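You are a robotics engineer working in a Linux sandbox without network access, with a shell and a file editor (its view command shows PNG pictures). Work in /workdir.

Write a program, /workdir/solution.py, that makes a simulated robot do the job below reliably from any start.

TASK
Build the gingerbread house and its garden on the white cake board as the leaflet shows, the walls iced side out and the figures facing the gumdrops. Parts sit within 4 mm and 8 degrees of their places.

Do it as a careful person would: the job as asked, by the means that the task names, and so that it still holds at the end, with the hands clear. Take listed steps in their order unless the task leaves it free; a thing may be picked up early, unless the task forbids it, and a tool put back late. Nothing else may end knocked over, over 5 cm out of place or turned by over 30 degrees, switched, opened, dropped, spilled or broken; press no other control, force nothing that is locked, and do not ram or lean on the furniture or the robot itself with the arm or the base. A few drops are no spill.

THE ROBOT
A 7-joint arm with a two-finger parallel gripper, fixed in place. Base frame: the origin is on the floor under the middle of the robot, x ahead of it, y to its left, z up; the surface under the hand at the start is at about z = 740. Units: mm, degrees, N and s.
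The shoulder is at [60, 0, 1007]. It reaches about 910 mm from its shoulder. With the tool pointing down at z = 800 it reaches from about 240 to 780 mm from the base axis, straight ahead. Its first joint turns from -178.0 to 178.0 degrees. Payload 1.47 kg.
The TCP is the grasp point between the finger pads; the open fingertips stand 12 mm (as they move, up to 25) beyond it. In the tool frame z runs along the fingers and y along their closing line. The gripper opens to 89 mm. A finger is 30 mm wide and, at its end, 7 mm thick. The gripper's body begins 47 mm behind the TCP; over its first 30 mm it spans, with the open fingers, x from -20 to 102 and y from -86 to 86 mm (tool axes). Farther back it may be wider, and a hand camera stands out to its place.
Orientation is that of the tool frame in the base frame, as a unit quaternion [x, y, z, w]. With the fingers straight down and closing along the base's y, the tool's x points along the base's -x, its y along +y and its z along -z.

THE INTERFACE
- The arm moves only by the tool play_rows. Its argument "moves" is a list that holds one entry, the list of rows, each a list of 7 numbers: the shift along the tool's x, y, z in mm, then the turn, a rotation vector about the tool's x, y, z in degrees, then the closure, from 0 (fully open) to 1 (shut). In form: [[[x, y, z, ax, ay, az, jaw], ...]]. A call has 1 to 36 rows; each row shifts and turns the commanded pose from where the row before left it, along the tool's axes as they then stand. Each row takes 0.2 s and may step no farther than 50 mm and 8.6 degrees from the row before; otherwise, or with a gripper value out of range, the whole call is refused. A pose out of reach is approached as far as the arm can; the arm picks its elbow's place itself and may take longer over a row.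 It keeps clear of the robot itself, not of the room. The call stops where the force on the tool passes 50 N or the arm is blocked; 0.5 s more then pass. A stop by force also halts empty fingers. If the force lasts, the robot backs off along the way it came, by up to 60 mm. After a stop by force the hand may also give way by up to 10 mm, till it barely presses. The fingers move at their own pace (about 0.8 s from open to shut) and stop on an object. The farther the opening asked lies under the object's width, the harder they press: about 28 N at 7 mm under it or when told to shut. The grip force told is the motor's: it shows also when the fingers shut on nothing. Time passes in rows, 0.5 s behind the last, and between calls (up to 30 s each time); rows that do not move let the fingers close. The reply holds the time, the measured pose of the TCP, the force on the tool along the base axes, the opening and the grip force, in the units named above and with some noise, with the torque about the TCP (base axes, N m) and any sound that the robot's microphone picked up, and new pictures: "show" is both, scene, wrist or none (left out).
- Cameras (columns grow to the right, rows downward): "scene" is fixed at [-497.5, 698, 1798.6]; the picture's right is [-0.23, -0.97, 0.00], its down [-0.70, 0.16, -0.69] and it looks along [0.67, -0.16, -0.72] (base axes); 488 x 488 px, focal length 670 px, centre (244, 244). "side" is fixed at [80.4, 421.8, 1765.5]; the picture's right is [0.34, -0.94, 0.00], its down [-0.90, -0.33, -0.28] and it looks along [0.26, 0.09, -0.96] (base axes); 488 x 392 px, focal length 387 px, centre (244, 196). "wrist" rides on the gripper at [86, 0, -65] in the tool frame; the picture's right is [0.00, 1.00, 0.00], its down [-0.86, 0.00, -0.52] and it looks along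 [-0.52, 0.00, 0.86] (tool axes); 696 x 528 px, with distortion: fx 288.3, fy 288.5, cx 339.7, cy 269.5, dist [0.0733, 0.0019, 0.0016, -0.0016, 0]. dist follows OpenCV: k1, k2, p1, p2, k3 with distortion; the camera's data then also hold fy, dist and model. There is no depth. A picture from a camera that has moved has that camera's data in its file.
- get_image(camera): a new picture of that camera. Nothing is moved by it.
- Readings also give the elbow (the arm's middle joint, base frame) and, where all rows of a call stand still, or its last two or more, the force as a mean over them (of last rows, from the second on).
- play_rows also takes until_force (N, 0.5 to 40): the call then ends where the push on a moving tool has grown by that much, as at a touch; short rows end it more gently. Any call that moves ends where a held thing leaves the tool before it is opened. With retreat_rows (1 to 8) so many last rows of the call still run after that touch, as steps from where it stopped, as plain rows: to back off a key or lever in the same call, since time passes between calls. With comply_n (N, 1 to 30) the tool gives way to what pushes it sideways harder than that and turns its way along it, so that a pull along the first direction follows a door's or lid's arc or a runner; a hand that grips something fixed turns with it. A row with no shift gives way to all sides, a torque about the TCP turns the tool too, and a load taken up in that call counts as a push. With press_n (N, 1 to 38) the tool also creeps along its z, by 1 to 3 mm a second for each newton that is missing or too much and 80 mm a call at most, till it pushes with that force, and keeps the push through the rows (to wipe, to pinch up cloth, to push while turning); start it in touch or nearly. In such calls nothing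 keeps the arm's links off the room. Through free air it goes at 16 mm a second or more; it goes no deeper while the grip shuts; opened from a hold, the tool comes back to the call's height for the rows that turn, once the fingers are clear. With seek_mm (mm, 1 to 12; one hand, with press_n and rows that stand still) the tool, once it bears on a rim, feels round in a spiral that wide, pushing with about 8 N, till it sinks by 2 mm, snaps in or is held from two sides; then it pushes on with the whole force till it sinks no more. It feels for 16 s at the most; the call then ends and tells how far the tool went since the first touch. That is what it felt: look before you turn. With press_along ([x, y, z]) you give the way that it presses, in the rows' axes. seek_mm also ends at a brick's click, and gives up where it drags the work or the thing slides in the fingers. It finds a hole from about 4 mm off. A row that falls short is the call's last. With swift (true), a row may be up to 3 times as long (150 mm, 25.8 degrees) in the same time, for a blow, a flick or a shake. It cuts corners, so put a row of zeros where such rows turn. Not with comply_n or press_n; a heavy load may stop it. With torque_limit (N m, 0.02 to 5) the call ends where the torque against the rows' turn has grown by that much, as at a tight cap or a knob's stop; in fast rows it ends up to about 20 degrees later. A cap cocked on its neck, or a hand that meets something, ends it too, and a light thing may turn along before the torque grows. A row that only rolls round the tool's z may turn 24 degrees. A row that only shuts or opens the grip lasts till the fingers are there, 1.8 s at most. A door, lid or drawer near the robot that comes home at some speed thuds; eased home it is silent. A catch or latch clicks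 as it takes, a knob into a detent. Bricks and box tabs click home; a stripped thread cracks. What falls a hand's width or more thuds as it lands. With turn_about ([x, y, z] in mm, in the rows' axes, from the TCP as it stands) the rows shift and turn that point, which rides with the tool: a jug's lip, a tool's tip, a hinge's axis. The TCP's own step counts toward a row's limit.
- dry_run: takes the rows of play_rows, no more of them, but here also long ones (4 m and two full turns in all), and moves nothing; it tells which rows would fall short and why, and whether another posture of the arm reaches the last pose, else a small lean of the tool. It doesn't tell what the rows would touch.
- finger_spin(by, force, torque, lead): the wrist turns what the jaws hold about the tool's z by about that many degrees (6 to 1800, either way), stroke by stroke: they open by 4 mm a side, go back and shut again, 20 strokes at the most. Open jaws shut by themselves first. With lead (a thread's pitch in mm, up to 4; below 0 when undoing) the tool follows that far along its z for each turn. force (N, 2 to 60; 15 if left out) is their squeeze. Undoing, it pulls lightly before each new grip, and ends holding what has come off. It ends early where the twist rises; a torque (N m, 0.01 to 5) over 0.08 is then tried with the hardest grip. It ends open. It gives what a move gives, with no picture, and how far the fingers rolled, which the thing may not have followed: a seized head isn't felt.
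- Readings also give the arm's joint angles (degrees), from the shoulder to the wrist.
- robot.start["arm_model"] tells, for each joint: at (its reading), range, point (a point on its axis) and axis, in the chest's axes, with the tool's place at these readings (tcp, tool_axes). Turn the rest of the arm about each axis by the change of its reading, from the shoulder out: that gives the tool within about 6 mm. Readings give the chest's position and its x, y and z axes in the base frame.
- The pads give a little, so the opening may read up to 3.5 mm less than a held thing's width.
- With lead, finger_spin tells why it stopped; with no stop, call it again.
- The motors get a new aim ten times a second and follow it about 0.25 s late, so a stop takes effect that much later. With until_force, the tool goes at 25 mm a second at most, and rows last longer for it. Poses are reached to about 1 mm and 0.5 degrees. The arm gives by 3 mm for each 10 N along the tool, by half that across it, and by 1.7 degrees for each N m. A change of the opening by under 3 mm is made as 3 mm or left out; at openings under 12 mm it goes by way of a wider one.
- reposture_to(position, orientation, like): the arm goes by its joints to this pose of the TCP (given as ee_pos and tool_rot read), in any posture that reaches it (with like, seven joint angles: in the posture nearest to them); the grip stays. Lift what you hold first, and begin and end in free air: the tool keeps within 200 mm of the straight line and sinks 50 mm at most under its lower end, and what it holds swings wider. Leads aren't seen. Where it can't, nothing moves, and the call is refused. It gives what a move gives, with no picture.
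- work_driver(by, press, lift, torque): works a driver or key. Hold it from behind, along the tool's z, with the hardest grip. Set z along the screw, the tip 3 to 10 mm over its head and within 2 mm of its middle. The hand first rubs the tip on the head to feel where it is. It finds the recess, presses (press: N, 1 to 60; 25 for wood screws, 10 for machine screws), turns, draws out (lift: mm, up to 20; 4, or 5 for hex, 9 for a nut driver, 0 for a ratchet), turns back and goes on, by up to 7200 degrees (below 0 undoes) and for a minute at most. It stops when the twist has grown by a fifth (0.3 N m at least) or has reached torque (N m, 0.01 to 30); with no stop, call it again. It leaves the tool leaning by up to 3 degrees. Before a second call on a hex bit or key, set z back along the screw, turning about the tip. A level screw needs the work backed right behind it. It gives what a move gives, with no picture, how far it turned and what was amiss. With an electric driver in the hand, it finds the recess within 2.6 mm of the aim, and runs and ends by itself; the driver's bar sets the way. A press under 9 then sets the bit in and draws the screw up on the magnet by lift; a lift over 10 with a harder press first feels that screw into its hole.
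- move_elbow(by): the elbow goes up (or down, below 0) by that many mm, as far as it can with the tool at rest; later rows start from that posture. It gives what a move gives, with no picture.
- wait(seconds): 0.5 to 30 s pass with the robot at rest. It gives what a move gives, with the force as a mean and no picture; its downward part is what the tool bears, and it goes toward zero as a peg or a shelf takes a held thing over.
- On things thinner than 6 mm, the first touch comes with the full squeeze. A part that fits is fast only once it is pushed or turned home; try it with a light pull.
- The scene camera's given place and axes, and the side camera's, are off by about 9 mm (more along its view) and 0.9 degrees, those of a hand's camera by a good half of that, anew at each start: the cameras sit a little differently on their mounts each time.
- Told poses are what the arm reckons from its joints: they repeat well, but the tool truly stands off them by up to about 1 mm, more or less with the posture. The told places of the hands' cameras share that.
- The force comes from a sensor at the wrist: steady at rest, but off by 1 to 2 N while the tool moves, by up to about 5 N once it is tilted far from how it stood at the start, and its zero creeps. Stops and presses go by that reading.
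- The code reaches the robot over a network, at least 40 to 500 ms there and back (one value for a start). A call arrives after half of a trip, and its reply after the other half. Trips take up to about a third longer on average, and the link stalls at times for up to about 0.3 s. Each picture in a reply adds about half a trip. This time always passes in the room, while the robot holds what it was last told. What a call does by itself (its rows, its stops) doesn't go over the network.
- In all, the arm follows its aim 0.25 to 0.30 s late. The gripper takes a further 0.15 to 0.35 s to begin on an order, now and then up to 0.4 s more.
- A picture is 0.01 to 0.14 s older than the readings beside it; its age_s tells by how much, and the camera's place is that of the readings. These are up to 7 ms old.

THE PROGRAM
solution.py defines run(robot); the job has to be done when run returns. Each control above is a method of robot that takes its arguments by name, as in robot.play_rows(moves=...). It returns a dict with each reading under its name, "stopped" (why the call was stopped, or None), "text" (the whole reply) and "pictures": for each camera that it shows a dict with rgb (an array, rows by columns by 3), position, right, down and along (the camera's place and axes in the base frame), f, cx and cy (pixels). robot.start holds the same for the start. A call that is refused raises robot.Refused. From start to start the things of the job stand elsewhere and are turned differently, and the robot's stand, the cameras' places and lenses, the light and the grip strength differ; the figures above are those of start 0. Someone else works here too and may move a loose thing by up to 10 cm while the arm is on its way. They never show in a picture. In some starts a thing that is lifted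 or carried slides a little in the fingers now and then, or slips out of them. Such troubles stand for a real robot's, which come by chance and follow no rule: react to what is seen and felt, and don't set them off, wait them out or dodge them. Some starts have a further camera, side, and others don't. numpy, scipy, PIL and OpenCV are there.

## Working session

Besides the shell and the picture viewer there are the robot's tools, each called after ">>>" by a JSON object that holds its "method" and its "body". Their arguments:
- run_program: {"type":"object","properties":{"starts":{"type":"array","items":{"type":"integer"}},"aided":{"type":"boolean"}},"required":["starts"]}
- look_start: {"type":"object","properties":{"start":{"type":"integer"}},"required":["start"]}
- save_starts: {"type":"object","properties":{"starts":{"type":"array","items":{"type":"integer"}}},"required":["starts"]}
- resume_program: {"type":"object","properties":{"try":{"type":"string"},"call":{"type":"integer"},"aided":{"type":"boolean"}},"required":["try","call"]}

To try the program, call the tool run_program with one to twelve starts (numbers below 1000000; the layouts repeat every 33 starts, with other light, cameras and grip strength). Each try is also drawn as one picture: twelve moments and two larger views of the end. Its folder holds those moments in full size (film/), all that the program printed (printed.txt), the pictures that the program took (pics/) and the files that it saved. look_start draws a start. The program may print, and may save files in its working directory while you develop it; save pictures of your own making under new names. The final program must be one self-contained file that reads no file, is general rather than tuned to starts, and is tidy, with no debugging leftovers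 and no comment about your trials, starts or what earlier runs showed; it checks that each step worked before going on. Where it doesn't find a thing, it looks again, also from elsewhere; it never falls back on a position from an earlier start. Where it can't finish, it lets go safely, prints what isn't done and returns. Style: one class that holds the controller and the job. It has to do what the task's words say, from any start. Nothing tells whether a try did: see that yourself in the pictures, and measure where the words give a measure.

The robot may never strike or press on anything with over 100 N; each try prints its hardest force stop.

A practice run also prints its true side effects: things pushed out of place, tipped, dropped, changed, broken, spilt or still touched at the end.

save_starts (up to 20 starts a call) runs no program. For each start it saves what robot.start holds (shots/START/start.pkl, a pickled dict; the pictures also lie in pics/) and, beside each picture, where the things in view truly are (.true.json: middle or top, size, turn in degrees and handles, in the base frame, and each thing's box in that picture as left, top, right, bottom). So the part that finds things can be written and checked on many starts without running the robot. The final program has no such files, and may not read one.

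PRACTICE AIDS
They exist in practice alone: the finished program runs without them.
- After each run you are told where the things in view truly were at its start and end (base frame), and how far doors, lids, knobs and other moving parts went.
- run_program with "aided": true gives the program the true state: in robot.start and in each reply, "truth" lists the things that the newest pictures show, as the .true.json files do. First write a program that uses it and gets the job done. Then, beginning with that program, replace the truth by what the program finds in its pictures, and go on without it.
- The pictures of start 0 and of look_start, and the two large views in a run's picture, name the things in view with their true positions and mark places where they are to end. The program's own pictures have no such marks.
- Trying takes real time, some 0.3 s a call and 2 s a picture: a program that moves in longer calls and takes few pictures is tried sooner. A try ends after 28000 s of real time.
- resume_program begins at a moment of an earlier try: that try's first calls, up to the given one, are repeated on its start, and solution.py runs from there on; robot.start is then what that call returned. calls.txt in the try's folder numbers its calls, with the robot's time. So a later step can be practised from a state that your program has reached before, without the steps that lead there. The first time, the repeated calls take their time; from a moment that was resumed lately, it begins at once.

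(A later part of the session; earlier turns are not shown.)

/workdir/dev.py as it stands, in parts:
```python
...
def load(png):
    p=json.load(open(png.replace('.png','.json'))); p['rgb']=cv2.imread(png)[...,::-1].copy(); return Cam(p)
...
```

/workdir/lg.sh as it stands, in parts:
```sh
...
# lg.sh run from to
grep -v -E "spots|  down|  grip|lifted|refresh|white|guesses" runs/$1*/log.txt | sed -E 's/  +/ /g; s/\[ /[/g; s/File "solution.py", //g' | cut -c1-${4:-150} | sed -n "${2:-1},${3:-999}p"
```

View /workdir/runs/023_start39/film.png

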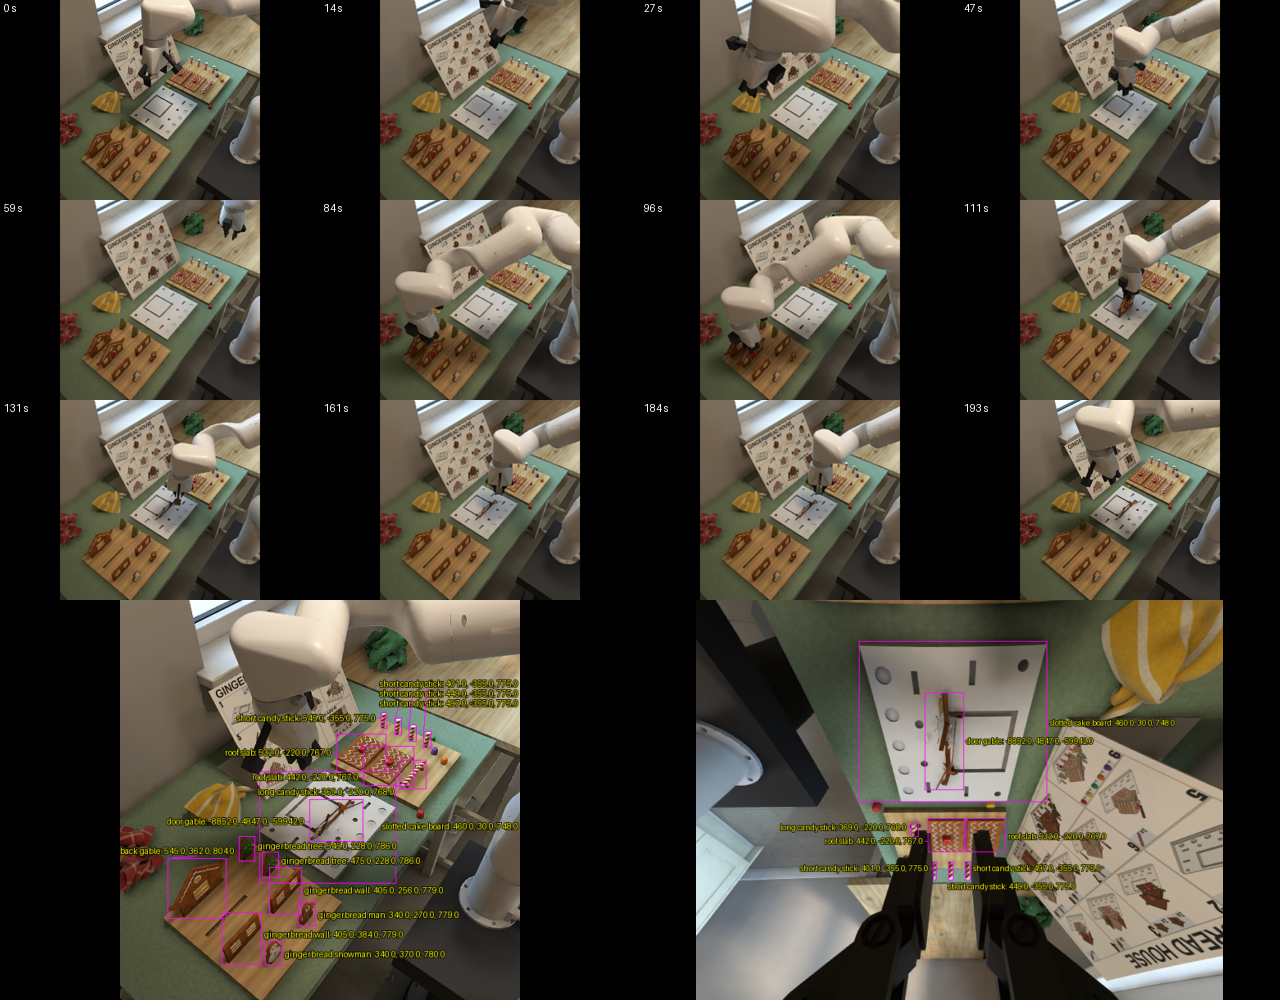

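```bash
cd /workdir && cat > t31.py <<'E'
"""grip force sequences per biscuit hold"""
import pickle,sys,glob,numpy as np
lows=[]; n=0
for run in sorted(glob.glob('runs/02[0-9]*/dump.pkl')):
    d=pickle.load(open(run,'rb')).get('trail',[])
    seq=[]
    for k,e in enumerate(d):
        c,t,T,j,f,g,gap=e[:7]
        if gap<9.2 and g>0.15: seq.append((c,g,gap,e[7]))
        elif seq:
            F=np.array([s[1] for s in seq]); n+=1
            if len(seq)>2 and (F.min()<1.65 or F.max()>5.5) or F.max()>5.5: print(run[5:-9],seq[0][0],seq[-1][3],' '.join(f"{s[1]}/{s[2]}" for s in seq))
            seq=[]
print(n)
E
python t31.py | cut -c1-260; python - <<'E'
import glob
for f in sorted(glob.glob('/workdir/runs/00[5-9]*/printed.txt')+glob.glob('/workdir/runs/01[0-3]*/printed.txt')): print(f, sum(1 for _ in open(f)))
E
```

```text
022_start19 387 None 6.9/7.9 6.9/7.9
022_start51 22 door gable 2.2/7.1 1.6/7.1 2.4/7.1 2.0/7.1 1.2/6.8 1.7/6.8 2.3/6.8 1.8/6.8 2.2/6.8 2.1/7.1
023_start36 246 left tree 22.2/6.8 23.0/6.8 22.6/6.8 22.9/6.8 22.6/6.8 23.0/6.8 22.4/6.8 22.8/6.8 22.9/6.8 23.4/6.8 23.1/6.8 22.4/6.8 22.5/6.8 22.3/6.8 22.7/6.8 22.6/6.8 22.4/6.8 22.5/6.8 23.0/6.8 22.9/6.8
023_start39 30 door gable 2.3/7.2 2.3/6.7 1.7/6.7 2.7/6.7 2.0/6.7 2.0/6.7 2.1/6.7 1.5/7.2 21.1/6.1
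023_start41 269 left tree 2.2/7.3 1.7/7.3 1.2/7.3 1.8/7.3 1.8/6.8 1.5/6.8 2.0/6.8 1.4/7.3 1.9/7.3 1.8/6.8 1.6/6.8 1.7/6.8 2.4/6.8 1.6/7.3 2.2/7.3
023_start42 24 door gable 2.5/7.1 2.7/6.8 2.4/6.8 1.4/6.8 2.0/6.8 2.5/6.8 2.5/6.8 1.9/6.8 2.2/7.1
023_start42 235 left tree 2.2/7.1 1.8/7.1 1.7/6.8 1.3/6.8 1.6/6.8 1.7/6.8 1.5/6.8 7.5/8.5
023_start45 363 left tree 2.3/6.7 2.2/6.7 2.7/7.1 1.5/6.7 1.9/6.7 2.6/6.7 2.7/7.1 2.1/7.1
170
/workdir/runs/005_start6/printed.txt 49
/workdir/runs/006_start6/printed.txt 41
/workdir/runs/007_start6/printed.txt 60
/workdir/runs/008_start6/printed.txt 36
/workdir/runs/009_start6/printed.txt 7
/workdir/runs/010_start1/printed.txt 7
/workdir/runs/010_start6/printed.txt 7
/workdir/runs/011_start6/printed.txt 9
/workdir/runs/012_start6/printed.txt 19
/workdir/runs/013_start6/printed.txt 48
```

```bash
cd /workdir && for r in 005 006 007 008 012 013; do echo "=== $r"; cut -c1-170 runs/${r}_start6/printed.txt | grep -i -E "grip|gap|ask|squeeze|force" | head -32; done
```

```text
=== 005
wrist_force: [0.0, 0.1, 0.0]
finger_gap: 88.8
grip_force: 0.0
go [  66.6 -413.  1096.5] err [0. 0. 0.] [0. 0. 0.] F [-0.3, -0.1, 0.0] gap 88.8 0.1 q [-43.2, -30.2, -23.9, 128.4, -45.3, 73.1, -7.2] t 10.2 None
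wrist_force: [0.1, 0.0, 0.1]
finger_gap: 88.8
grip_force: 0.0
go [  66.2 -412.6 1096.6] err [0. 0. 0.] [0. 0. 0.] F [-0.1, -0.1, 0.2] gap 88.8 0.1 q [-107.5, -31.3, 25.3, 131.5, -15.8, 57.7, 59.8] t 26.1 None
wrist_force: [-0.2, 0.2, 0.0]
finger_gap: 88.8
grip_force: 0.0
go [  66.4 -412.8 1097.1] err [0. 0. 0.] [0. 0. 0.] F [-0.1, 0.1, 0.1] gap 88.8 0.1 q [-35.0, -32.2, -29.4, 127.9, -48.8, 76.4, -94.6] t 43.5 None
=== 006
go [ 450    0 1000] err [-0.2 -0.6  0.7] [-0.07  0.09  0.1 ] F [-0.3, 0.2, 0.3] gap 88.8 0.0 q [-20.9, -17.4, 18.7, 128.2, 5.9, 68.6, 94.7] t 2.8 None
go [450   0 900] err [ 0.6  0.5 -0.3] [ 0.    0.   -0.16] F [0.3, -0.1, 0.7] gap 88.8 0.1 q [-19.5, -10.6, 19.1, 139.5, 4.5, 50.6, 86.7] t 4.0 None
=== 007
go cmd [ 450.    0. 1050.] err [-0.3 -0.2  0. ] [0.01 0.16 0.1 ] F [-0.3, 0.2, 0.3] M [-0.01, -0.03, 0.01] gap 88.8 0.0 q [-21. -18.  18. 121.   6.  77.  95.] t 2.8 
go cmd [450.  -19.2 913.3] err [ 0.2 -0.3 -0.3] [-0.16 -0.    0.16] F [0.1, -0.1, 0.2] M [0.02, 0.01, 0.01] gap 88.8 0.0 q [-20. -12.  17. 138.   4.  53.  84.] t 4.8 
go cmd [450.    56.55 831.87] err [ 0.   -0.35 -0.27] [ 0.14 -0.17 -0.05] F [0.1, 0.1, 0.2] M [-0.01, 0.02, 0.0] gap 88.8 0.1 q [-16.   4.  33. 138. -30.  49. 129.] t 6.7
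go cmd [436.21  18.43 862.  ] err [-0.01 -0.23  0.3 ] [ 0.04 -0.11 -0.23] F [0.0, 0.0, 0.1] M [0.01, -0.01, 0.0] gap 88.8 0.1 q [-21.  -9.  23. 145.   5.  44. 139.] t 9.5
go cmd [447.44  30.   863.49] err [-0.84 -0.4  -0.29] [ 0.13  0.09 -0.1 ] F [0.1, 0.0, 0.5] M [0.0, 0.02, 0.0] gap 88.8 0.0 q [ -2. -13.   7. 153.   2.  29.   4.] t 14.6 
go cmd [410.67  30.   826.11] err [-0.17 -0.4  -0.31] [ 0.14  0.04 -0.08] F [0.1, 0.1, 0.6] M [-0.02, 0.06, -0.01] gap 88.8 0.0 q [-10. -13.  18. 176.   0. -14.   8.] t 1
go cmd [ 450.   30. 1050.] err [-1.3 -0.6 -0.1] [0.11 0.04 0.03] F [0.3, 0.5, 0.8] M [-0.08, 0.09, -0.03] gap 88.8 0.0 q [ -0. -41.   5. 150.   2.  40.   4.] t 18.4 
go cmd [450.    44.81 910.41] err [-0.8  -0.31 -0.21] [-0.21 -0.08 -0.01] F [0.0, -0.2, 0.3] M [0.01, -0.01, 0.01] gap 88.8 0.1 q [ 25. -12. -23. 139.   8.  52. -92.] t 2
go cmd [440.19  38.23 853.45] err [-1.19 -0.43  0.05] [-0.11  0.04 -0.13] F [0.0, 0.0, 0.2] M [0.01, 0.0, 0.01] gap 88.8 0.0 q [  29.   -7.  -23.  145.   -4.   42. -131.]
go cmd [476.04   8.15 819.31] err [-0.74 -0.05 -0.31] [ 0.02 -0.06  0.14] F [-0.4, -0.2, 0.2] M [0.03, -0.06, -0.03] gap 88.8 0.1 q [  19.   20.  -27.  118.   24.   68. -
go cmd [ 450.   30. 1050.] err [-1.1 -0.6 -0.1] [-0.07 -0.15 -0.08] F [-0.6, 0.1, 0.1] M [0.01, -0.11, -0.02] gap 88.8 0.1 q [  21.   -0.  -26.  103.   14.   98. -146.] t
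go cmd [441.42 390.17 897.97] err [-0.82 -0.57 -0.57] [ 0.17 -0.05 -0.04] F [0.3, 0.1, 0.5] M [0.0, 0.06, -0.01] gap 88.8 0.1 q [ 53.  19.  -1. 106. -22.  58. -75.] t 31.
go cmd [474.58 364.36 890.35] err [-0.78 -0.86 -0.55] [ 0.09 -0.07  0.23] F [0.0, -0.1, 0.2] M [0.02, -0.01, 0.0] gap 88.8 0.1 q [ 44.  20.  -3. 105.   1.  56. -60.] t 34
go cmd [571.65 362.   886.73] err [-2.55 -2.1  -0.63] [ 0.05 -0.46  0.22] F [-0.3, -0.1, 0.0] M [0.03, -0.06, -0.01] gap 88.8 0.0 q [ 26.  70.  25.  21. -10. 110.  37.] t
go cmd [500.   349.2  917.45] err [ 61.    11.2  -26.35] [13.6  17.46 75.36] F [0.0, -0.1, 0.0] M [0.01, -0.01, -0.01] gap 88.8 0.0 q [ 32.  81.  22.  -3. -11. 119.  49.]
go cmd [ 450.  300. 1050.] err [ 132.1   43.1 -128.7] [13.6  17.46 75.36] F [-0.4, 0.1, -0.4] M [0.0, -0.06, 0.01] gap 88.8 0.1 q [ 24.  65.  22.  25.  -8. 109.  49.] t 4
go cmd [461.68 212.12 858.8 ] err [139.62 131.28 -94.9 ] [12.56 14.46 79.59] F [-2.1, -0.7, 3.9] M [-0.02, -0.07, -0.02] gap 89.1 0.1 q [17. 77. 20. 31.  7. 93. 77.] t 43
     ["joints allow a turn about the tool's z of: [100.0, -260.0]", 'stops so far: 1, the hardest at 52 N', 'stopped in row 7: the force on the tool passed its limit at 5
go cmd [344.12 306.68 858.8 ] err [-0.12 -1.28 -1.6 ] [ 0.13 -0.2   0.1 ] F [1.4, 0.2, 1.5] M [0.06, 0.03, -0.06] gap 88.8 0.1 q [ -61.   28.  104.  149.  -61.   32. -128
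go cmd [364.39 320.   916.26] err [-1.09 -1.7  -2.46] [-0.01 -0.25  0.11] F [0.5, 0.0, 0.4] M [0.0, 0.06, 0.0] gap 88.8 0.0 q [-83.   9. 134. 135. -22.  46.  65.] t 60.3 
go cmd [ 450.    0. 1050.] err [-1.3 -1.8 -2.6] [ 0.16 -0.32 -0.  ] F [0.1, -0.1, 0.2] M [0.02, 0.0, -0.01] gap 88.8 0.0 q [-121.   29.  133.  121.  -21.   80.  109.] t 6
go cmd [ 442.   -185.08  818.34] err [-0.1  -0.92 -2.84] [ 0.09 -0.12 -0.14] F [0.3, 0.1, 0.5] M [0.03, 0.04, -0.02] gap 88.8 0.0 q [-130.  -12.  111.  144.  -32.   27.  
go cmd [ 442.   -201.58  826.04] err [ 0.   -1.32 -2.84] [ 0.25 -0.4   0.08] F [0.3, 0.2, 0.5] M [0.01, 0.05, -0.03] gap 88.8 0.1 q [-148.   -6.  126.  142.  -36.   29.  
go cmd [ 430.16 -234.11  826.04] err [ 0.44 -1.09 -2.54] [ 0.13 -0.27  0.06] F [0.2, -0.2, 0.4] M [0.01, 0.04, 0.02] gap 88.8 0.0 q [-158.  -23.  113.  131.   57.   58.  
go cmd [ 369.   -212.46  828.31] err [-0.1  -1.24 -2.91] [ 0.03 -0.48  0.06] F [0.2, 0.0, 0.4] M [0.02, 0.02, -0.01] gap 88.8 0.1 q [-148.   14.  116.  151.  -45.   35.  
go cmd [ 340.   -309.81  820.34] err [ 0.3  -1.19 -3.14] [-0.   -0.46  0.18] F [0.3, -0.1, 0.3] M [0.04, 0.04, -0.02] gap 88.8 0.1 q [-148.   -1.  102.  150.  -51.   19. 
go cmd [ 308.07 -320.    811.34] err [ 0.63 -1.1  -2.94] [0.09 0.02 0.13] F [0.1, 0.1, 0.5] M [-0.03, 0.05, -0.01] gap 88.8 0.0 q [-147.   20.   85.  152.   -3.   17.  -6
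go cmd [ 340.   -330.19  820.34] err [ 0.4  -1.81 -3.24] [ 0.24 -0.25  0.03] F [-0.4, -0.2, 0.4] M [0.0, -0.06, -0.02] gap 88.8 0.0 q [-94.  26.  41. 116.  -3.  64.  38.]
go cmd [ 450. -200. 1000.] err [-1.3 -1.5 -2.5] [ 0.   -0.18  0.05] F [-0.1, -0.4, 0.5] M [0.04, -0.02, -0.01] gap 88.8 0.0 q [-89.   6.  53. 108.  15.  83.  51.] t 98.1 
go cmd [ 525.   -145.14  806.18] err [ 0.   -1.26 -1.48] [ 0.28 -0.28  0.19] F [-0.2, -0.1, 0.4] M [-0.01, -0.04, -0.01] gap 88.8 0.2 q [-85.  50.  68. 114. -31.  56. -93
go cmd [ 519.22 -110.15  813.31] err [-0.62 -1.05 -1.61] [ 0.2  -0.    0.08] F [0.2, -0.1, 0.7] M [0.02, 0.05, -0.01] gap 88.8 0.1 q [ -85.   32.   73.  134.  -64.   40. 
=== 008
go cmd [ 450.  200. 1000.] err [0.5 0.1 0.4] [-0.24  0.24 -0.16] F [0.2, 0.2, 0.0] M [-0.02, 0.02, -0.01] gap 30.0 0.0 q [-11.  -8.  36. 119.   5.  68. 113.] t 3.0 
go cmd [475. 362. 900.] err [1.4 0.3 0.5] [-0.16  0.16 -0.16] F [-0.1, 0.2, 0.2] M [-0.02, -0.03, 0.0] gap 30.0 0.1 q [  7.  24.  40. 103. -18.  60. 143.] t 4.6 
go cmd [475. 362. 857.] err [ 0.8 -0.3  0.6] [-0.08  0.08 -0.16] F [0.2, 0.2, 0.2] M [-0.01, 0.02, 0.01] gap 30.0 0.1 q [  7.  28.  39. 106. -21.  54. 145.] t 5.9 
grip cmd [475. 362. 857.] err [0.  0.2 0.3] [-0.08  0.08 -0.16] F [0.0, -0.1, 0.2] M [0.01, 0.0, 0.01] gap 6.0 25.1 q [  7.  28.  39. 106. -21.  54. 146.] t 7.3 
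go cmd [475. 362. 880.] err [ 0.4 -0.2  0.9] [-0.08  0.08 -0.16] F [0.0, 0.1, 0.0] M [0.0, -0.01, 0.01] gap 6.0 25.0 q [  6.  26.  40. 104. -19.  57. 144.] t 8.6 
go cmd [475. 362. 990.] err [-0.2 -0.8  0.2] [-0.16  0.16 -0.16] F [0.1, 0.0, -0.6] M [0.02, 0.0, 0.0] gap 6.0 24.6 q [  6.  19.  41.  94. -13.  72. 140.] t 9.8 
go cmd [450.  30. 990.] err [0.9 0.4 0.4] [-0.08  0.24 -0.16] F [-0.1, 0.2, 0.1] M [-0.01, -0.01, 0.0] gap 6.0 25.0 q [-20. -17.  22. 129.   7.  67.  89.] t 12.8 
go cmd [450.  30. 873.] err [ 0.1 -0.3  1.2] [-0.08  0.08 -0.16] F [0.0, -0.2, 0.2] M [0.03, -0.01, 0.01] gap 6.0 25.0 q [-20.  -8.  24. 141.   4.  46.  91.] t 15.2 
go cmd [450.  30. 855.] err [0.1 0.4 0.6] [-0.08  0.24 -0.16] F [0.1, 0.1, 0.2] M [-0.01, 0.01, 0.0] gap 6.0 25.7 q [-20.  -5.  25. 142.   3.  43.  92.] t 18.4 
go cmd [450.  30. 873.] err [ 0.5 -0.4  0.8] [-0.08  0.08 -0.16] F [0.1, 0.1, -0.1] M [-0.02, 0.01, 0.0] gap 6.0 25.7 q [-20.  -8.  24. 141.   4.  46.  91.] t 19.9 
go cmd [451.5  30.  873. ] err [ 0.4 -0.4  0.5] [-0.08  0.24 -0.16] F [-0.1, 0.0, 0.0] M [0.01, -0.02, -0.01] gap 6.0 25.3 q [-20.  -7.  24. 141.   4.  46.  91.] t 21.1 
go cmd [451.5  30.  855. ] err [ 0.5 -0.6  0.8] [-0.08  0.24 -0.16] F [0.1, 0.0, 0.1] M [0.0, 0.01, 0.0] gap 6.0 25.2 q [-20.  -5.  24. 142.   3.  43.  92.] t 24.1 
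go cmd [451.5  30.  873. ] err [ 0.4 -0.2  1. ] [-0.08  0.08 -0.16] F [-0.1, 0.0, 0.2] M [0.0, -0.03, 0.0] gap 6.0 25.2 q [-20.  -7.  24. 141.   4.  46.  91.] t 25.6 
go cmd [450.   31.5 873. ] err [ 0.4 -0.3  0.8] [-0.08  0.24 -0.16] F [-0.1, -0.2, 0.2] M [0.03, -0.02, 0.0] gap 6.0 24.9 q [-20.  -8.  24. 141.   4.  46.  92.] t 26.8 
go cmd [450.   31.5 855. ] err [ 0.7 -0.1  1.3] [-0.08  0.24 -0.16] F [-0.2, 0.1, 0.2] M [-0.01, -0.04, 0.0] gap 6.0 24.5 q [-20.  -5.  24. 142.   3.  43.  92.] t 29.8 
go cmd [450.   31.5 873. ] err [ 0.4 -0.5  1.1] [-0.08  0.08 -0.16] F [0.0, -0.1, 0.2] M [0.02, 0.0, 0.0] gap 6.0 24.8 q [-20.  -8.  24. 141.   4.  46.  92.] t 31.2 
go cmd [448.8  28.8 873. ] err [ 0.7 -0.4  0.7] [-0.08  0.08 -0.05] F [-0.1, 0.0, 0.3] M [0.01, -0.01, 0.0] gap 6.0 25.2 q [-20.  -8.  24. 141.   4.  46.  90.] t 32.4 
go cmd [448.8  28.8 855. ] err [ 1.  -0.6  0.8] [-0.08  0.24 -0.05] F [-0.1, 0.2, 0.4] M [-0.02, -0.03, 0.0] gap 6.0 25.0 q [-20.  -5.  24. 142.   3.  43.  91.] t 35.4 
go cmd [448.8  28.8 873. ] err [ 0.7 -0.4  1.3] [-0.08  0.08 -0.05] F [-0.1, -0.1, 0.0] M [0.01, -0.03, 0.0] gap 6.0 25.0 q [-19.  -8.  24. 141.   4.  46.  90.] t 36.8 
go cmd [451.5  30.  873. ] err [ 0.2 -0.6  1.1] [-0.08  0.08  0.16] F [-0.1, 0.0, 0.2] M [0.0, -0.02, 0.0] gap 6.0 25.3 q [-20.  -7.  24. 141.   4.  46.  91.] t 38.0 
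go cmd [451.5  30.  855. ] err [ 0.3 -0.7  0.6] [-0.08  0.08  0.16] F [-0.1, 0.0, 0.2] M [-0.01, -0.02, 0.0] gap 6.0 25.1 q [-20.  -5.  24. 142.   3.  43.  92.] t 41.0 
go cmd [451.5  30.  873. ] err [ 0.6 -0.1  0.9] [-0.08  0.08  0.16] F [-0.2, 0.0, 0.0] M [0.0, -0.03, 0.0] gap 6.0 25.4 q [-19.  -7.  24. 141.   4.  46.  91.] t 42.4 
go cmd [450.   31.5 873. ] err [ 0.9 -0.1  1. ] [-0.08  0.08  0.16] F [0.0, -0.1, 0.2] M [0.01, -0.01, -0.01] gap 6.0 25.4 q [-19.  -8.  24. 141.   4.  46.  91.] t 43.6 
go cmd [450.   31.5 855. ] err [ 0.5 -0.6  1.5] [-0.08  0.08  0.16] F [0.0, 0.0, 0.4] M [0.0, 0.01, 0.0] gap 6.0 25.4 q [-19.  -5.  24. 142.   3.  43.  92.] t 46.6 
go cmd [450.   31.5 873. ] err [ 0.2 -0.1  0.8] [-0.08  0.08  0.16] F [-0.1, 0.1, 0.1] M [-0.02, -0.03, 0.01] gap 6.0 24.7 q [-19.  -8.  24. 141.   4.  46.  91.] t 48.1 
go cmd [448.8  28.8 873. ] err [0.6 0.  0.7] [-0.08  0.08  0.11] F [-0.1, 0.0, 0.1] M [0.01, -0.04, 0.0] gap 6.0 25.1 q [-19.  -8.  23. 141.   4.  46.  90.] t 49.3 
go cmd [448.8  28.8 855. ] err [ 0.9 -0.4  0.8] [-0.08  0.08  0.11] F [-0.1, -0.1, 0.3] M [0.03, -0.03, -0.01] gap 6.0 25.3 q [-19.  -5.  23. 142.   3.  43.  91.] t 52.4 
go cmd [448.8  28.8 873. ] err [ 0.2 -0.6  0.4] [-0.08  0.08  0.11] F [0.0, -0.2, 0.0] M [0.04, -0.01, 0.0] gap 6.0 24.7 q [-19.  -8.  23. 142.   4.  46.  90.] t 53.8 
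=== 012
=== 013
grip 1 2.5
final cmd [450.6  30.8 866.5] err [0. 0. 0.] [0. 0. 0.] F [0.0, -0.2, 0.1] M [0.04, 0.01, 0.0] gap 7.2 2.6 q [-18.  -7.  23. 142.   4.  44.  92.] t 145.5 stopped in row 3
     ["stopped in row 3: the force on the tool changed by as much as was asked; the commanded pose now lies on the row's line, as far along as the tool got"]
grip 0 2.5
final cmd [484.9 133.1 819.8] err [0. 0. 0.] [0. 0. 0.] F [0.1, -0.1, 0.6] M [0.03, 0.02, 0.0] gap 6.9 2.5 q [-18.  11.  36. 133. -10.  39. -65.] t 285.6 stopped in row 1
     ["stopped in row 13: the force on the tool changed by as much as was asked; the commanded pose now lies on the row's line, as far along as the tool got"]
grip 0 10.6
final cmd [547.3 -79.4 809.1] err [0. 0. 0.] [0. 0. 0.] F [0.4, -0.3, 0.4] M [0.05, 0.04, 0.0] gap 12.0 10.2 q [-37.  20.  28. 122. -14.  40.  91.] t 422.9 stopped in row
     ["stopped in row 4: the force on the tool changed by as much as was asked; the commanded pose now lies on the row's line, as far along as the tool got"]
```

```bash
cd /workdir && for r in 009_start6 010_start6 010_start1 011_start6 012_start6; do echo "=== $r"; cut -c1-700 runs/$r/printed.txt | head -12; done; grep -n -i -B2 -A22 "def run" runs/011_start6/solution.py | tail -42
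```

```text
=== 009_start6
back 0.5:7.2/1.6/1.4 1:7.2/2.5/2.3 1.5:6.9/22.2/22.6 2:7.2/6.3/5.9 2.5:6.9/21.7/22.0 3:6.9/22.5/22.1 3.5:6.9/23.2/23.4 4:6.9/23.8/23.5 4.5:6.9/23.5/23.5 5:6.9/22.8/23.0 6:6.0/24.7/25.2 crash
tree 0.5:7.2/2.4/2.2 1:7.2/2.3/3.2 1.5:6.9/21.3/21.8 2:6.9/6.1/6.4 2.5:6.9/22.2/22.2 3:6.9/23.4/22.9 3.5:6.9/22.0/22.1 4:6.9/23.7/23.5 4.5:6.9/23.7/23.8 5:6.9/24.3/23.5 6:8.4/25.7/26.3 crash
wall 0.5:7.2/0.0/0.0 1:7.2/0.9/0.9 1.5:6.9/21.4/22.1 2:6.9/6.7/6.1 2.5:6.9/22.3/22.3 3:6.9/23.1/23.0 3.5:6.9/23.5/23.4 4:6.9/24.0/24.1 4.5:6.9/23.6/23.7 5:6.9/23.6/24.0 6:0.0/20.7/20.3 crash
man 0.5:6.9/2.6/2.1 1:6.9/3.1/2.7 1.5:6.9/21.7/21.8 2:6.9/6.2/6.2 2.5:6.9/21.9/21.8 3:6.9/22.8/22.9 3.5:6.9/21.7/22.4 4:6.9/24.0/23.8 4.5:6.9/23.7/23.8 5:6.9/24.1/23.7 6:6.9/25.7/26.1 crash
knob 1:21.6/2.0/1.5 2:21.6/4.7/4.8 3:21.6/7.4/8.0 4:21.6/12.8/12.8 5:21.6/14.7/15.3 6:21.6/20.2/16.5 crash
post 1:12.0/2.4/2.1 2:12.0/4.9/4.9 3:12.0/11.3/11.1 4:12.0/11.6/11.4 5:12.0/17.0/17.4 6:12.0/17.1/16.3 7:12.0/18.2/18.7 10:12.0/22.5/23.0
gum 1:18.3/1.0/0.9 2:18.3/5.0/5.1 3:18.3/7.3/7.5 4:18.3/9.7/9.7 5:18.3/14.9/15.2 6:18.3/15.4/15.6 7:18.3/20.9/21.2 10:18.3/22.1/21.9
=== 010_start6
air 7:6.3/0.1/1.4s 6.5:6.3/0.0/1.4s 6:5.1/0.1/1.2s 5.8:6.9/0.1/1.2s 5.6:5.1/0.0/1.2s 5.5:4.8/0.0/1.2s 5.4:5.7/0.0/1.2s 5.2:5.1/0.1/1.2s 5:4.5/0.0/1.4s 4.8:4.8/0.0/1.2s 4.5:3.6/0.0/1.2s 4:3.6/0.0/1.4s 3:3.3/0.0/1.4s 2:2.7/0.1/1.4s
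wall 6:7.2/2.8/1.2s 5.8:7.2/2.7/1.4s 5.6:6.9/21.5/1.2s 5.5:6.9/21.8/1.2s 5.4:6.9/21.8/1.6s 5.3:6.9/21.4/1.6s 5.2:6.9/6.0/1.4s 5.1:6.9/21.8/1.3s 5:6.9/5.8/1.4s 4.9:6.9/21.6/1.4s 4.8:6.9/5.9/1.2s 4.7:6.9/22.4/1.4s 4.6:6.9/23.1/1.5s 4.5:6.9/7.1/1.7s
wall 5:6.9/4.1/1.2s 5:6.9/22.0/1.4s 5:6.9/6.1/1.4s 5.5:6.9/3.9/1.2s 5.5:6.9/3.6/1.2s 5.2:6.9/22.1/1.4s 5.2:6.9/20.9/1.2s 4.8:6.9/5.8/1.3s 4.8:6.9/22.3/1.7s
wall30 5:6.9/5.9/1.4s 5:6.9/22.5/1.6s 5.5:6.9/21.0/1.4s 5.5:6.9/22.1/1.2s 5.2:6.9/5.8/1.2s 4.8:6.9/22.2/1.6s 4.5:6.9/22.7/2.0s 4:6.9/22.8/1.2s
wall14 5:6.9/6.2/1.0s 5:6.9/22.4/1.4s 5.5:6.9/20.8/1.8s 5.5:6.9/21.6/1.4s 5.2:6.9/6.6/1.2s 4.8:6.9/21.9/1.2s 4.5:6.9/22.7/1.2s 4:6.9/22.9/1.2s
wallrows 5:6.9/22.7/2.9s 5.5:6.9/21.3/3.4s 5.2:6.9/4.4/3.1s 4.8:6.9/6.9/3.2s 4.5:6.9/22.4/2.5s 4:6.9/22.8/3.4s
wallstay 6.5:7.2/1.8/1.2s 3.4:6.9/13.3/2.3s 6.4:7.2/0.2/1.5s 3.2:6.9/13.7/1.7s
=== 010_start1
air 7:7.2/0.1/1.7s 6.5:6.5/0.1/1.5s 6:5.1/0.0/1.5s 5.8:6.5/0.1/1.6s 5.6:4.8/0.1/1.5s 5.5:5.1/0.1/1.5s 5.4:4.8/0.0/1.7s 5.2:5.5/0.1/1.4s 5:4.8/0.0/1.5s 4.8:4.0/0.2/1.5s 4.5:4.0/0.0/1.7s 4:4.0/0.0/1.5s 3:3.6/0.0/1.6s 2:1.5/0.2/1.5s
wall 6:7.2/3.6/1.6s 5.8:7.2/3.2/1.7s 5.6:2.5/0.0/1.9s crash
wall 5:4.0/0.1/1.5s 5:6.1/0.0/1.5s 5:6.1/0.1/1.5s 5.5:5.5/0.0/1.5s 5.5:5.5/0.1/1.6s 5.2:5.1/0.0/1.6s 5.2:4.8/0.0/1.6s 4.8:5.5/0.0/1.5s 4.8:5.1/0.0/1.5s
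wall30 5:4.4/0.0/1.4s 5:4.8/0.0/1.5s 5.5:5.5/0.0/1.5s 5.5:5.1/0.1/1.5s 5.2:4.8/0.1/1.5s 4.8:5.5/0.0/1.7s 4.5:3.6/0.1/1.7s 4:3.2/0.1/1.7s
wall14 5:4.4/0.2/1.6s 5:4.8/0.0/1.5s 5.5:5.1/0.1/1.5s 5.5:4.8/0.1/1.5s 5.2:5.1/0.1/1.6s 4.8:4.8/0.0/1.7s 4.5:3.6/0.2/1.6s 4:3.2/0.1/1.7s
wallrows 5:5.5/0.1/3.3s 5.5:5.5/0.0/3.2s 5.2:4.4/0.0/3.3s 4.8:4.8/0.1/3.7s 4.5:4.4/0.0/3.5s 4:4.0/0.1/4.1s
wallstay 6.5:6.1/0.0/1.7s 3.4:3.6/0.0/1.7s 6.4:5.5/0.0/1.7s 3.2:2.5/0.1/1.6s
=== 011_start6
[6.0] 1.5(7.2,1.4s) | 2.4 | 2.6 | 2.9 | 2.8 | 3.6 | 2.7 | 2.6 | 2.5 | 2.7 | 2.5 | 2.3 | 2.5 | 3.0 | 2.9 | 2.7
[6.3, 3.2] 3.3(6.9,1.2s)>13.7(6.9,1.6s) | 1.1>13.8 | 0.9>13.6 | 0.8>13.5 | 1.0>13.6 | 0.6>20.4 | 1.6>13.4 | 0.6>20.5 | 1.5>14.1 | 1.1>21.0
[6.3, 3.8] 1.8(6.9,1.2s)>20.9(6.9,1.2s) | 2.2>11.2 | 0.4>11.2 | 0.4>11.3 | 0.6>11.0 | 0.5>21.2 | 1.5>21.7 | 1.4>21.3 | 2.0>10.9 | 0.6>11.5
[6.3, 4.2] 0.6(7.2,1.2s)>9.4(6.9,1.4s) | 0.1>10.2 | 1.0>20.8 | 1.4>9.0 | 0.2>9.0 | 0.6>20.6 | 2.1>8.8 | 0.2>20.4 | 2.0>21.5 | 1.6>21.1
[6.3, 4.8] 2.0(6.9,1.2s)>6.7(6.9,1.2s) | 0.1>5.2 | 3.5>21.4 | 1.9>6.7 | 0.1>6.2 | 0.0>5.4 | 3.4>22.2 | 1.8>7.0 | 0.1>5.8 | 0.1>5.5
[6.6, 3.5] 0.1(7.2,1.8s)>18.1(6.9,1.5s) | 1.4>14.2 | 1.4>12.9 | 0.3>12.4 | 0.5>10.4 | 1.1>13.0 | 1.0>10.5 | 0.1>10.3 | 0.1>11.0 | 1.2>10.8
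[7.0, 3.9] 0.1(6.9,1.4s)>20.6(6.9,1.2s) | 1.7>11.1 | 1.1>11.3 | 0.9>21.5 | 1.9>11.3 | 0.4>20.5 | 1.8>11.7 | 1.0>11.6 | 0.5>11.6 | 0.5>11.0
[8.0, 4.8] 0.1(8.7,1.2s)>5.3(6.9,1.6s) | 0.0>22.1 | 0.1>22.1 | 0.0>5.6 | 0.0>4.9 | 0.0>21.7 | 0.0>5.8 | 0.0>4.8
[6.3, 3.2, 5.5] 3.6(6.9,1.4s)>22.2(6.9,1.2s)>1.9(7.2,1.3s) | 3.5>7.1>5.2 | 4.1>22.5>1.1 | 2.2>21.0>21.4 | 1.4>14.0>3.9 | 2.8>22.3>22.0
=== 012_start6
yaw4 18.9@7.2>18.6 | 21.6@7.2>20.4 | 22.5@7.2>20.9 | 21.0@7.2>21.0 | 22.2@7.2>21.3 | 8.5@7.2>8.5 | 20.2@7.2>20.3 | 9.7@7.2>9.5 | 19.7@7.2>19.5 | 22.3@7.2>21.5
roll5 19.8@7.2>19.2 | 20.3@7.2>20.0 | 20.2@7.2>20.5 | 21.2@7.2>20.5 | 21.6@7.2>21.0 | 22.5@7.2>21.6 | 21.2@7.2>21.1 | 21.9@7.2>21.5 | 9.3@7.2>9.2 | 18.8@7.2>17.8
off2 22.6@6.9>22.2 | 22.9@6.9>22.6 | 23.3@6.9>23.0 | 22.7@6.9>22.6 | 22.4@6.9>23.0 | 22.2@6.9>22.5 | 22.5@6.9>22.9 | 22.6@6.9>22.3 | 22.3@6.9>22.7 | 22.7@6.9>22.9
ramp12 22.3 | 21.6 | 22.6 | 22.4 | 21.0 | 22.2 | 22.8 | 22.6
ramp30 22.6 | 22.2 | 20.7 | 22.0 | 21.6 | 22.2 | 21.7 | 23.3
5.9 22.1 | 22.2 | 21.6 | 21.5 | 21.4 | 22.2 | 22.4 | 21.5 | 21.3 | 22.0 | 21.2 | 21.5 | 21.5 | 21.3
5.8 21.9 | 21.3 | 21.7 | 21.6 | 21.6 | 21.2 | 20.8 | 21.6 | 21.4 | 21.4 | 21.3 | 21.4 | 21.7 | 21.5
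5.7 21.4 | 21.4 | 22.1 | 21.1 | 20.4 | 22.3 | 21.5 | 21.5 | 21.4 | 21.7 | 21.4 | 21.6 | 21.7 | 21.3
hold 1.1
weight [0.3, -0.37, 0.13]
push [417.3 256.  826.5] [0.2, -0.3, 0.2] [0.04, 0.01, 0.0] 1.5
push [417.3 255.9 825.8] [0.5, -0.2, 1.2] [0.08, 0.03, 0.01] 1.6
63-    def keep(s,tag):
64-        s.log.append((tag,s.rep)); pickle.dump(s.log,open('log.pkl','wb'))
65:def run(robot):
66-    b=B(robot); b.say=lambda t:None
67-    R=T(-90)
68-    b.go([450,200,1000],R,gap=24)
69-    def seq(asks,n,op=20):
70-        out=[]
71-        for k in range(n):
72-            o=[]
73-            for u in asks:
74-                t=b.rep['time']; b.grip(u)
75-                r=b.rep; h=r.get('heard')
76-                o.append(f"{r['grip_force']}"+(f"({r['finger_gap']},{r['time']-t:.1f}s)" if k==0 else '')+(f' {h}' if h else ''))
77-            out.append('>'.join(o)); b.grip(op+0.37*k)
78-        print(asks,' | '.join(out))
79-    b.go([405,256,875],R);b.go([405,256,815],step=15)
80-    seq([6.0],16)
81-    seq([6.3,3.2],10)
82-    seq([6.3,3.8],10)
83-    seq([6.3,4.2],10)
84-    seq([6.3,4.8],10)
85-    seq([6.6,3.5],10)
86-    seq([7.0,3.9],10)
87-    seq([8.0,4.8],8)
```

```bash
cd /workdir && echo "--- 34"; sed -E 's/  +/ /g; s/File "solution.py", //g' runs/023_start34/log.txt | sed -n '/== green gumdrop 0/,$p' | cut -c1-190 | head -34; echo "--- 44"; sed -E 's/  +/ /g; s/File "solution.py", //g' runs/023_start44/log.txt | sed -n '/== back right post 0/,$p' | cut -c1-190 | head -40
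```

```text
--- 34
[386 969s] == green gumdrop 0
[387 972s] unwind [-31.0, -42.5, 26.2, 137.1, 3.2, 87.1, -71.9]
[387 973s] unwound [7.2, -36.8, -0.9, 136.7, -12.6, 89.0, -52.2] []
[389 983s] gumdrop green gumdrop [361.15 -43.1 9.2 ] axis [-0.01 0. 1. ] 0.86 next 0.58
[389 983s] refresh tray [0.04 0.04 0.12] [-0.01 0. 0.1 ] 0.97
[389 983s] grasp green gumdrop 2.07 side 0.0 tilt 0.0 span 483.3 room 3.52 [-0. 0. 18.96] 0.53
[390 985s] measure green gumdrop [ 415.54 -430.85 765.53] [0.04 0.04 0.05] [-0.36 0.29 0. ] 0.89 (0.9809029160186514, 44)
[392 989s] down [-0.05 0.04 -0.11] None [-0.3, 0.2, -0.6]
[394 992s] grip 16.2 18.3 5.2
[395 994s] lifted 5.4 [0.0, 0.1, -0.6]
[395 994s] place green gumdrop board side 0.0 tilt 0.7 room 1.56 lean 0.0 763.6
[396 998s] hold 0.0 [0. 0. 0.] [ 0. -0. 0.] loose 0.78 [ 0.44 -0.06 2.22] [ 0.01 -0.47 0. ] 5.0
[396 998s] SLID
[396 998s] refresh board [0.26 0.28 0.14] [-0. 0. -0.] 0.84
[396 998s] tight way -0.62 15.44
[397 1002s] unwind [106.9, 47.3, -138.6, 131.9, 29.6, 88.0, 46.4]
[398 1004s] == green gumdrop 1
[399 1006s] lifted 4.8 [-0.4, 0.3, -0.3]
[399 1006s] place green gumdrop board side 0.0 tilt 0.23 room 3.08 lean 0.01 762.92
[400 1007s] unwind [105.7, 45.0, -141.4, 122.7, 26.8, 95.3, 47.5]
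[401 1009s] == green gumdrop 2
[402 1010s] lifted 5.0 [-0.3, 0.5, -0.5]
[402 1010s] place green gumdrop board side 0.0 tilt 0.23 room 3.08 lean 0.01 762.92
[403 1012s] unwind [104.4, 41.4, -143.2, 112.2, 24.5, 102.4, 49.0]
[404 1014s] == green gumdrop 3
[405 1015s] lifted 5.1 [-0.2, 0.2, -0.5]
[405 1015s] place green gumdrop board side 0.0 tilt 0.23 room 3.08 lean 0.01 762.92
[406 1017s] unwind [102.6, 36.3, -143.7, 100.0, 22.4, 109.7, 51.0]
[407 1019s] == green gumdrop 4
[408 1020s] lifted 5.4 [-0.3, 1.1, -0.5]
--- 44
[166 420s] == back right post 0
[166 420s] grasp back right post 1.74 side 105.06 tilt 0.0 span 521.14 room 20.98 [-0. -0. 56.88] 
[167 426s] refresh tray [ 0.13 0.15 -0.01] [-0. -0. 0.01] 0.94
[168 430s] measure back right post [639.47 137.38 744.66] [-0.16 -0.2 -0.24] [-0.31 0.34 -0. ] 0.8 (0.79720531224713, 63)
[170 434s] down [-0.8 -0.26 0.15] None [0.1, -0.1, 0.4]
[172 437s] grip 9.7 12.1 10.4
[173 438s] lifted 10.6 [0.1, -0.1, 0.1]
[173 438s] place back right post board side 150.0 tilt 0.03 room 8.28 lean 0.0 745.93
[174 441s] LOST stopped in row 10: the held thing left the tool; the commanded pose is now the measured one ['stopped in row 10: the held thing left the tool; the commanded pose is now the m
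[174 441s] ERROR it slipped out of the fingers [' line 650, in route', ' line 616, in move', ' line 600, in play']
[175 443s] == back right post 1
[175 443s] FIND back right post
[177 450s] relocate board [-0.18 0.18 0.37] 0.59
[177 450s] grasp back right post 2.42 side 150.0 tilt 0.0 span 532.79 room 7.85 [-0. -0. 56.88] 
[178 454s] refresh board [-0.08 0.19 -0.35] [0. 0. 0.02] 0.92
[179 457s] measure back right post [515.37 398.91 746.26] [ 2.16 -2.14 0.29] [ 0.7 -0.06 0. ] 0.16 (0.2689994735619153, 67)
[179 457s] FIND back right post
[181 465s] relocate board [-0.2 -0.27 0.45] 0.58
[181 465s] == back right post 2
[181 465s] grasp back right post 2.39 side 150.0 tilt 0.0 span 532.6 room 7.85 [-0. -0. 56.88] 
[182 469s] refresh board [ 0.27 0.24 -0.56] [0. 0. 0.05] 0.92
[183 472s] measure back right post [515.64 398.21 745.48] [ 2.75 -2.38 -0.35] [0.83 0.16 0. ] 0.17 (0.2815288638506801, 67)
[185 477s] down [ 0.08 -0.35 -0.34] None [0.4, 0.1, 0.4]
[187 480s] grip 9.7 9.3 0.1
[189 482s] grip 9.2 8.4 0.1
[191 485s] grip 8.7 9.3 0.1
[193 488s] FIND back right post
[195 496s] relocate board [ 0.1 -0.32 0.14] 0.64
[195 496s] == back right post 3
[195 496s] grasp back right post 2.31 side 150.0 tilt 0.85 span 525.99 room 7.14 [-0. -0. 56.88] 
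[196 500s] refresh board [ 0.09 0.54 -0.03] [ 0. -0. 0.] 0.89
[197 502s] measure back right post [515.71 397.1 745.36] [ 0.67 -0.98 -0.2 ] [ 0.27 0.06 -0. ] 0.16 (0.28220803995394744, 66)
[199 507s] down [ 0.23 -0.03 0.03] None [0.3, -0.1, 0.3]
[201 510s] grip 9.7 9.9 0.0
[203 512s] grip 9.2 8.4 0.0
[205 515s] grip 8.7 8.7 0.1
[207 518s] FIND back right post
[209 525s] relocate board [-0.21 -0.41 0.14] 0.6
[209 525s] == back right post 4
[209 525s] grasp back right post 2.25 side 150.0 tilt 1.12 span 523.72 room 7.66 [-0. -0. 56.88] 
```

```bash
cd /workdir && echo "--- 35"; sed -E 's/  +/ /g; s/File "solution.py", //g' runs/023_start35/log.txt | sed -n '/== left tree 0/,$p' | grep -E "left tree|peck|slid|seated|hold|grip|ERROR|inspect|down" | awk '/== left tree/{p=1} /== (right tree|man|red)/{p=0} /inspect/{p=1} p' | cut -c1-170 | head -60
```

```text
--- 35
[239 585s] == left tree 0
[239 585s] grasp left tree 1.58 side -0.27 tilt 0.0 span 469.63 room 23.12 [ 0. -0. 73.03] 
[243 603s] measure left tree [524.95 278.22 744.79] [-0.01 0.09 -0.76] [ 0.42 -0.11 -0.28] 0.74 (0.8740650719829858, 91)
[245 608s] down [ 0.15 -0.29 0.43] None [-1.0, -0.3, 0.3]
[247 610s] grip 6.02 7.3 1.7
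[249 613s] grip 6.02 6.9 2.3
[250 614s] place left tree board side 0.0 tilt 0.14 room 8.76 lean 0.0 745.76
[251 617s] hold 0.44 [ 0.01 0.21 -0. ] [-0.06 0.01 0.04] loose 0.6 [3.48 0.13 2.25] [-0.04 0.06 0.03] 2.7
[252 618s] hold 0.74 [ 0.01 -0.09 0.02] [ 0.06 -0. -0.02] loose 0.73 [ 1.03 -0.09 1.7 ] [ 0.08 -0.66 -0.03] 2.3
[257 626s] peck [0. 0.] [-0.51 0.17] 3.34 STOP [-0.5, -0.8, 0.2]
[258 629s] slid in False [-2.12 0.01 7.19] [-0.7, -0.1, 0.4]
[260 632s] seated [-4.74 -0.36 6.2 ] STOP [-0.7, -0.4, 0.0]
[263 638s] tight left tree [ 0.1 0.14 -0.02] [ 0.5 -0.3 2.37] 0.33 loose 0.47
[263 638s] CHECK left tree [-0.69 0.2 -3.57] [0.49 5.35 2.16] 0.47
[264 642s] tight left tree [-0.05 0.22 0.05] [ 0.52 -0.07 2.51] 0.32 loose 0.44
[264 642s] CHECK left tree [-0.13 0.81 -3.22] [1.05 4.78 2.47] 0.44
[264 642s] == left tree 1
[264 642s] grasp left tree 2.63 side -177.53 tilt 4.89 span 398.28 room 4.86 [ 0. -0. 73.03] 
[266 651s] measure left tree [508.84 182.35 746.16] [-0.42 -0.05 3.25] [ 0.34 -0.01 -0.86] 0.51 (0.8294291522801055, 85)
[268 655s] down [ 0.06 0.37 -0.07] None [-0.5, 0.0, 0.1]
[270 658s] grip 6.02 7.3 3.6
[271 659s] seated [-0.05 0.72 -0.01] STOP [-0.6, -0.2, 0.0]
[274 666s] tight left tree [ 0.07 -0.27 -0.26] [0.77 0.71 1.54] 0.43 loose 0.47
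[274 666s] CHECK left tree [ 0.07 -0.27 -0.26] [0.77 0.71 1.54] 0.43
[278 677s] down [-0.33 0.21 0.51] None [-0.9, 0.0, 0.1]
[280 680s] grip 6.02 7.3 3.3
[282 685s] hold 0.63 [ 0.02 -0.1 0.01] [ 0.04 0. -0.02] loose 0.7 [ 1. -0.12 -0.09] [ 0.05 0.53 -0.03] 2.8
[285 691s] peck [0. 0.] [-0.18 0.1 ] 2.31 STOP [-0.4, 0.2, -0.4]
[286 695s] slid in True [1.23 0.42 4.03] [-0.8, -0.3, -0.1]
[287 697s] seated [-0.58 -0.47 -0.67] None [-0.6, -0.4, -0.4]
[294 715s] down [-0.15 0.03 -0.08] None [-0.5, 0.1, -0.1]
[296 717s] grip 6.02 7.3 3.1
[298 721s] hold 0.78 [-0.05 -0.21 -0.02] [ 0.08 -0.04 -0.04] loose 0.81 [-0.07 -0.17 1.07] [ 0.1 -1.14 -0.05] 3.3
[303 729s] peck [0. 0.] [-0.44 0.2 ] 3.18 free [-0.5, -0.2, 0.1]
[304 733s] slid in True [-1.64 0.37 2.93] [-0.5, 0.0, -0.1]
[306 736s] seated [-0.04 -0.43 -0.67] None [-0.2, 0.8, 0.0]
[313 753s] down [ 0.05 -0.55 0.2 ] None [-0.4, -0.1, -0.2]
[315 756s] grip 6.02 7.3 3.4
[317 762s] hold 0.55 [-0.06 -0.17 -0.04] [ 0.06 -0.03 -0.04] loose 0.63 [-0.3 -0.14 -0.09] [ 0.05 -0.4 -0.04] 3.7
[322 770s] peck [0. 0.] [ 0.21 -0.16] 3.44 free [-0.7, 0.1, -0.1]
[323 773s] slid in True [1.33 0.41 3.55] [-0.4, -0.3, -0.2]
[324 775s] seated [0.83 0.33 1.45] STOP [-0.7, 0.0, -0.4]
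[332 796s] down [ 0.12 -0.06 -0.32] None [-0.4, 0.1, -0.1]
[334 798s] grip 16.2 18.5 5.9
[336 804s] hold 0.76 [-0.05 -0.02 -0.05] [-0. -0. -0.] loose 0.77 [-0.14 -0.03 -0.04] [ 0. 0.11 -0. ] 5.6
[347 836s] down [ 0.63 -0.28 0.02] None [-0.5, 0.4, 0.1]
[349 839s] grip 16.2 18.5 5.9
[351 847s] hold 0.4 [-0.24 -0. -0.25] [ 0. -0.09 0. ] loose 0.83 [-0.73 0.01 -0.58] [-0. -0.08 -0. ] 5.8
[352 848s] hold 0.82 [-0. -0.03 0.01] [0. 0.01 0. ] loose 0.82 [-0.13 -0.03 0.06] [0.01 0.17 0.01] 5.6
[362 877s] down [-0.12 -0.28 0.44] None [-0.8, 1.7, 0.2]
[364 879s] grip 16.2 18.5 5.5
[366 884s] hold 0.58 [ 0.09 -0.04 0.13] [0. 0.05 0.01] loose 0.75 [-0.84 0. 1.1 ] [ 0. 0.63 -0. ] 5.2
[367 886s] hold 0.74 [-0.13 0.01 -0.1 ] [-0. -0.03 -0. ] loose 0.74 [-0.6 0.02 0.24] [-0. -0.02 -0.01] 5.3
[377 908s] down [-0.24 0.28 0.32] None [-0.8, 0.3, -0.1]
[379 910s] grip 16.2 18.5 6.6
[381 917s] hold 0.79 [0.1 0.16 0.1 ] [-0.01 0.01 -0. ] loose 0.78 [0.13 0.15 0.16] [-0.02 -0.06 -0. ] 6.2
[392 946s] down [ 0.76 -0.29 0.05] None [-0.7, 0.4, -0.1]
[394 948s] grip 16.2 18.8 4.7
[396 954s] hold 0.74 [-0.23 -0.12 -0.22] [ 0.01 -0.03 -0. ] loose 0.8 [-0.6 -0.16 -0.08] [ 0.02 -0.23 -0. ] 4.9
[406 978s] down [ 0.41 0.69 -0.23] None [-0.9, -1.1, 0.5]
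```

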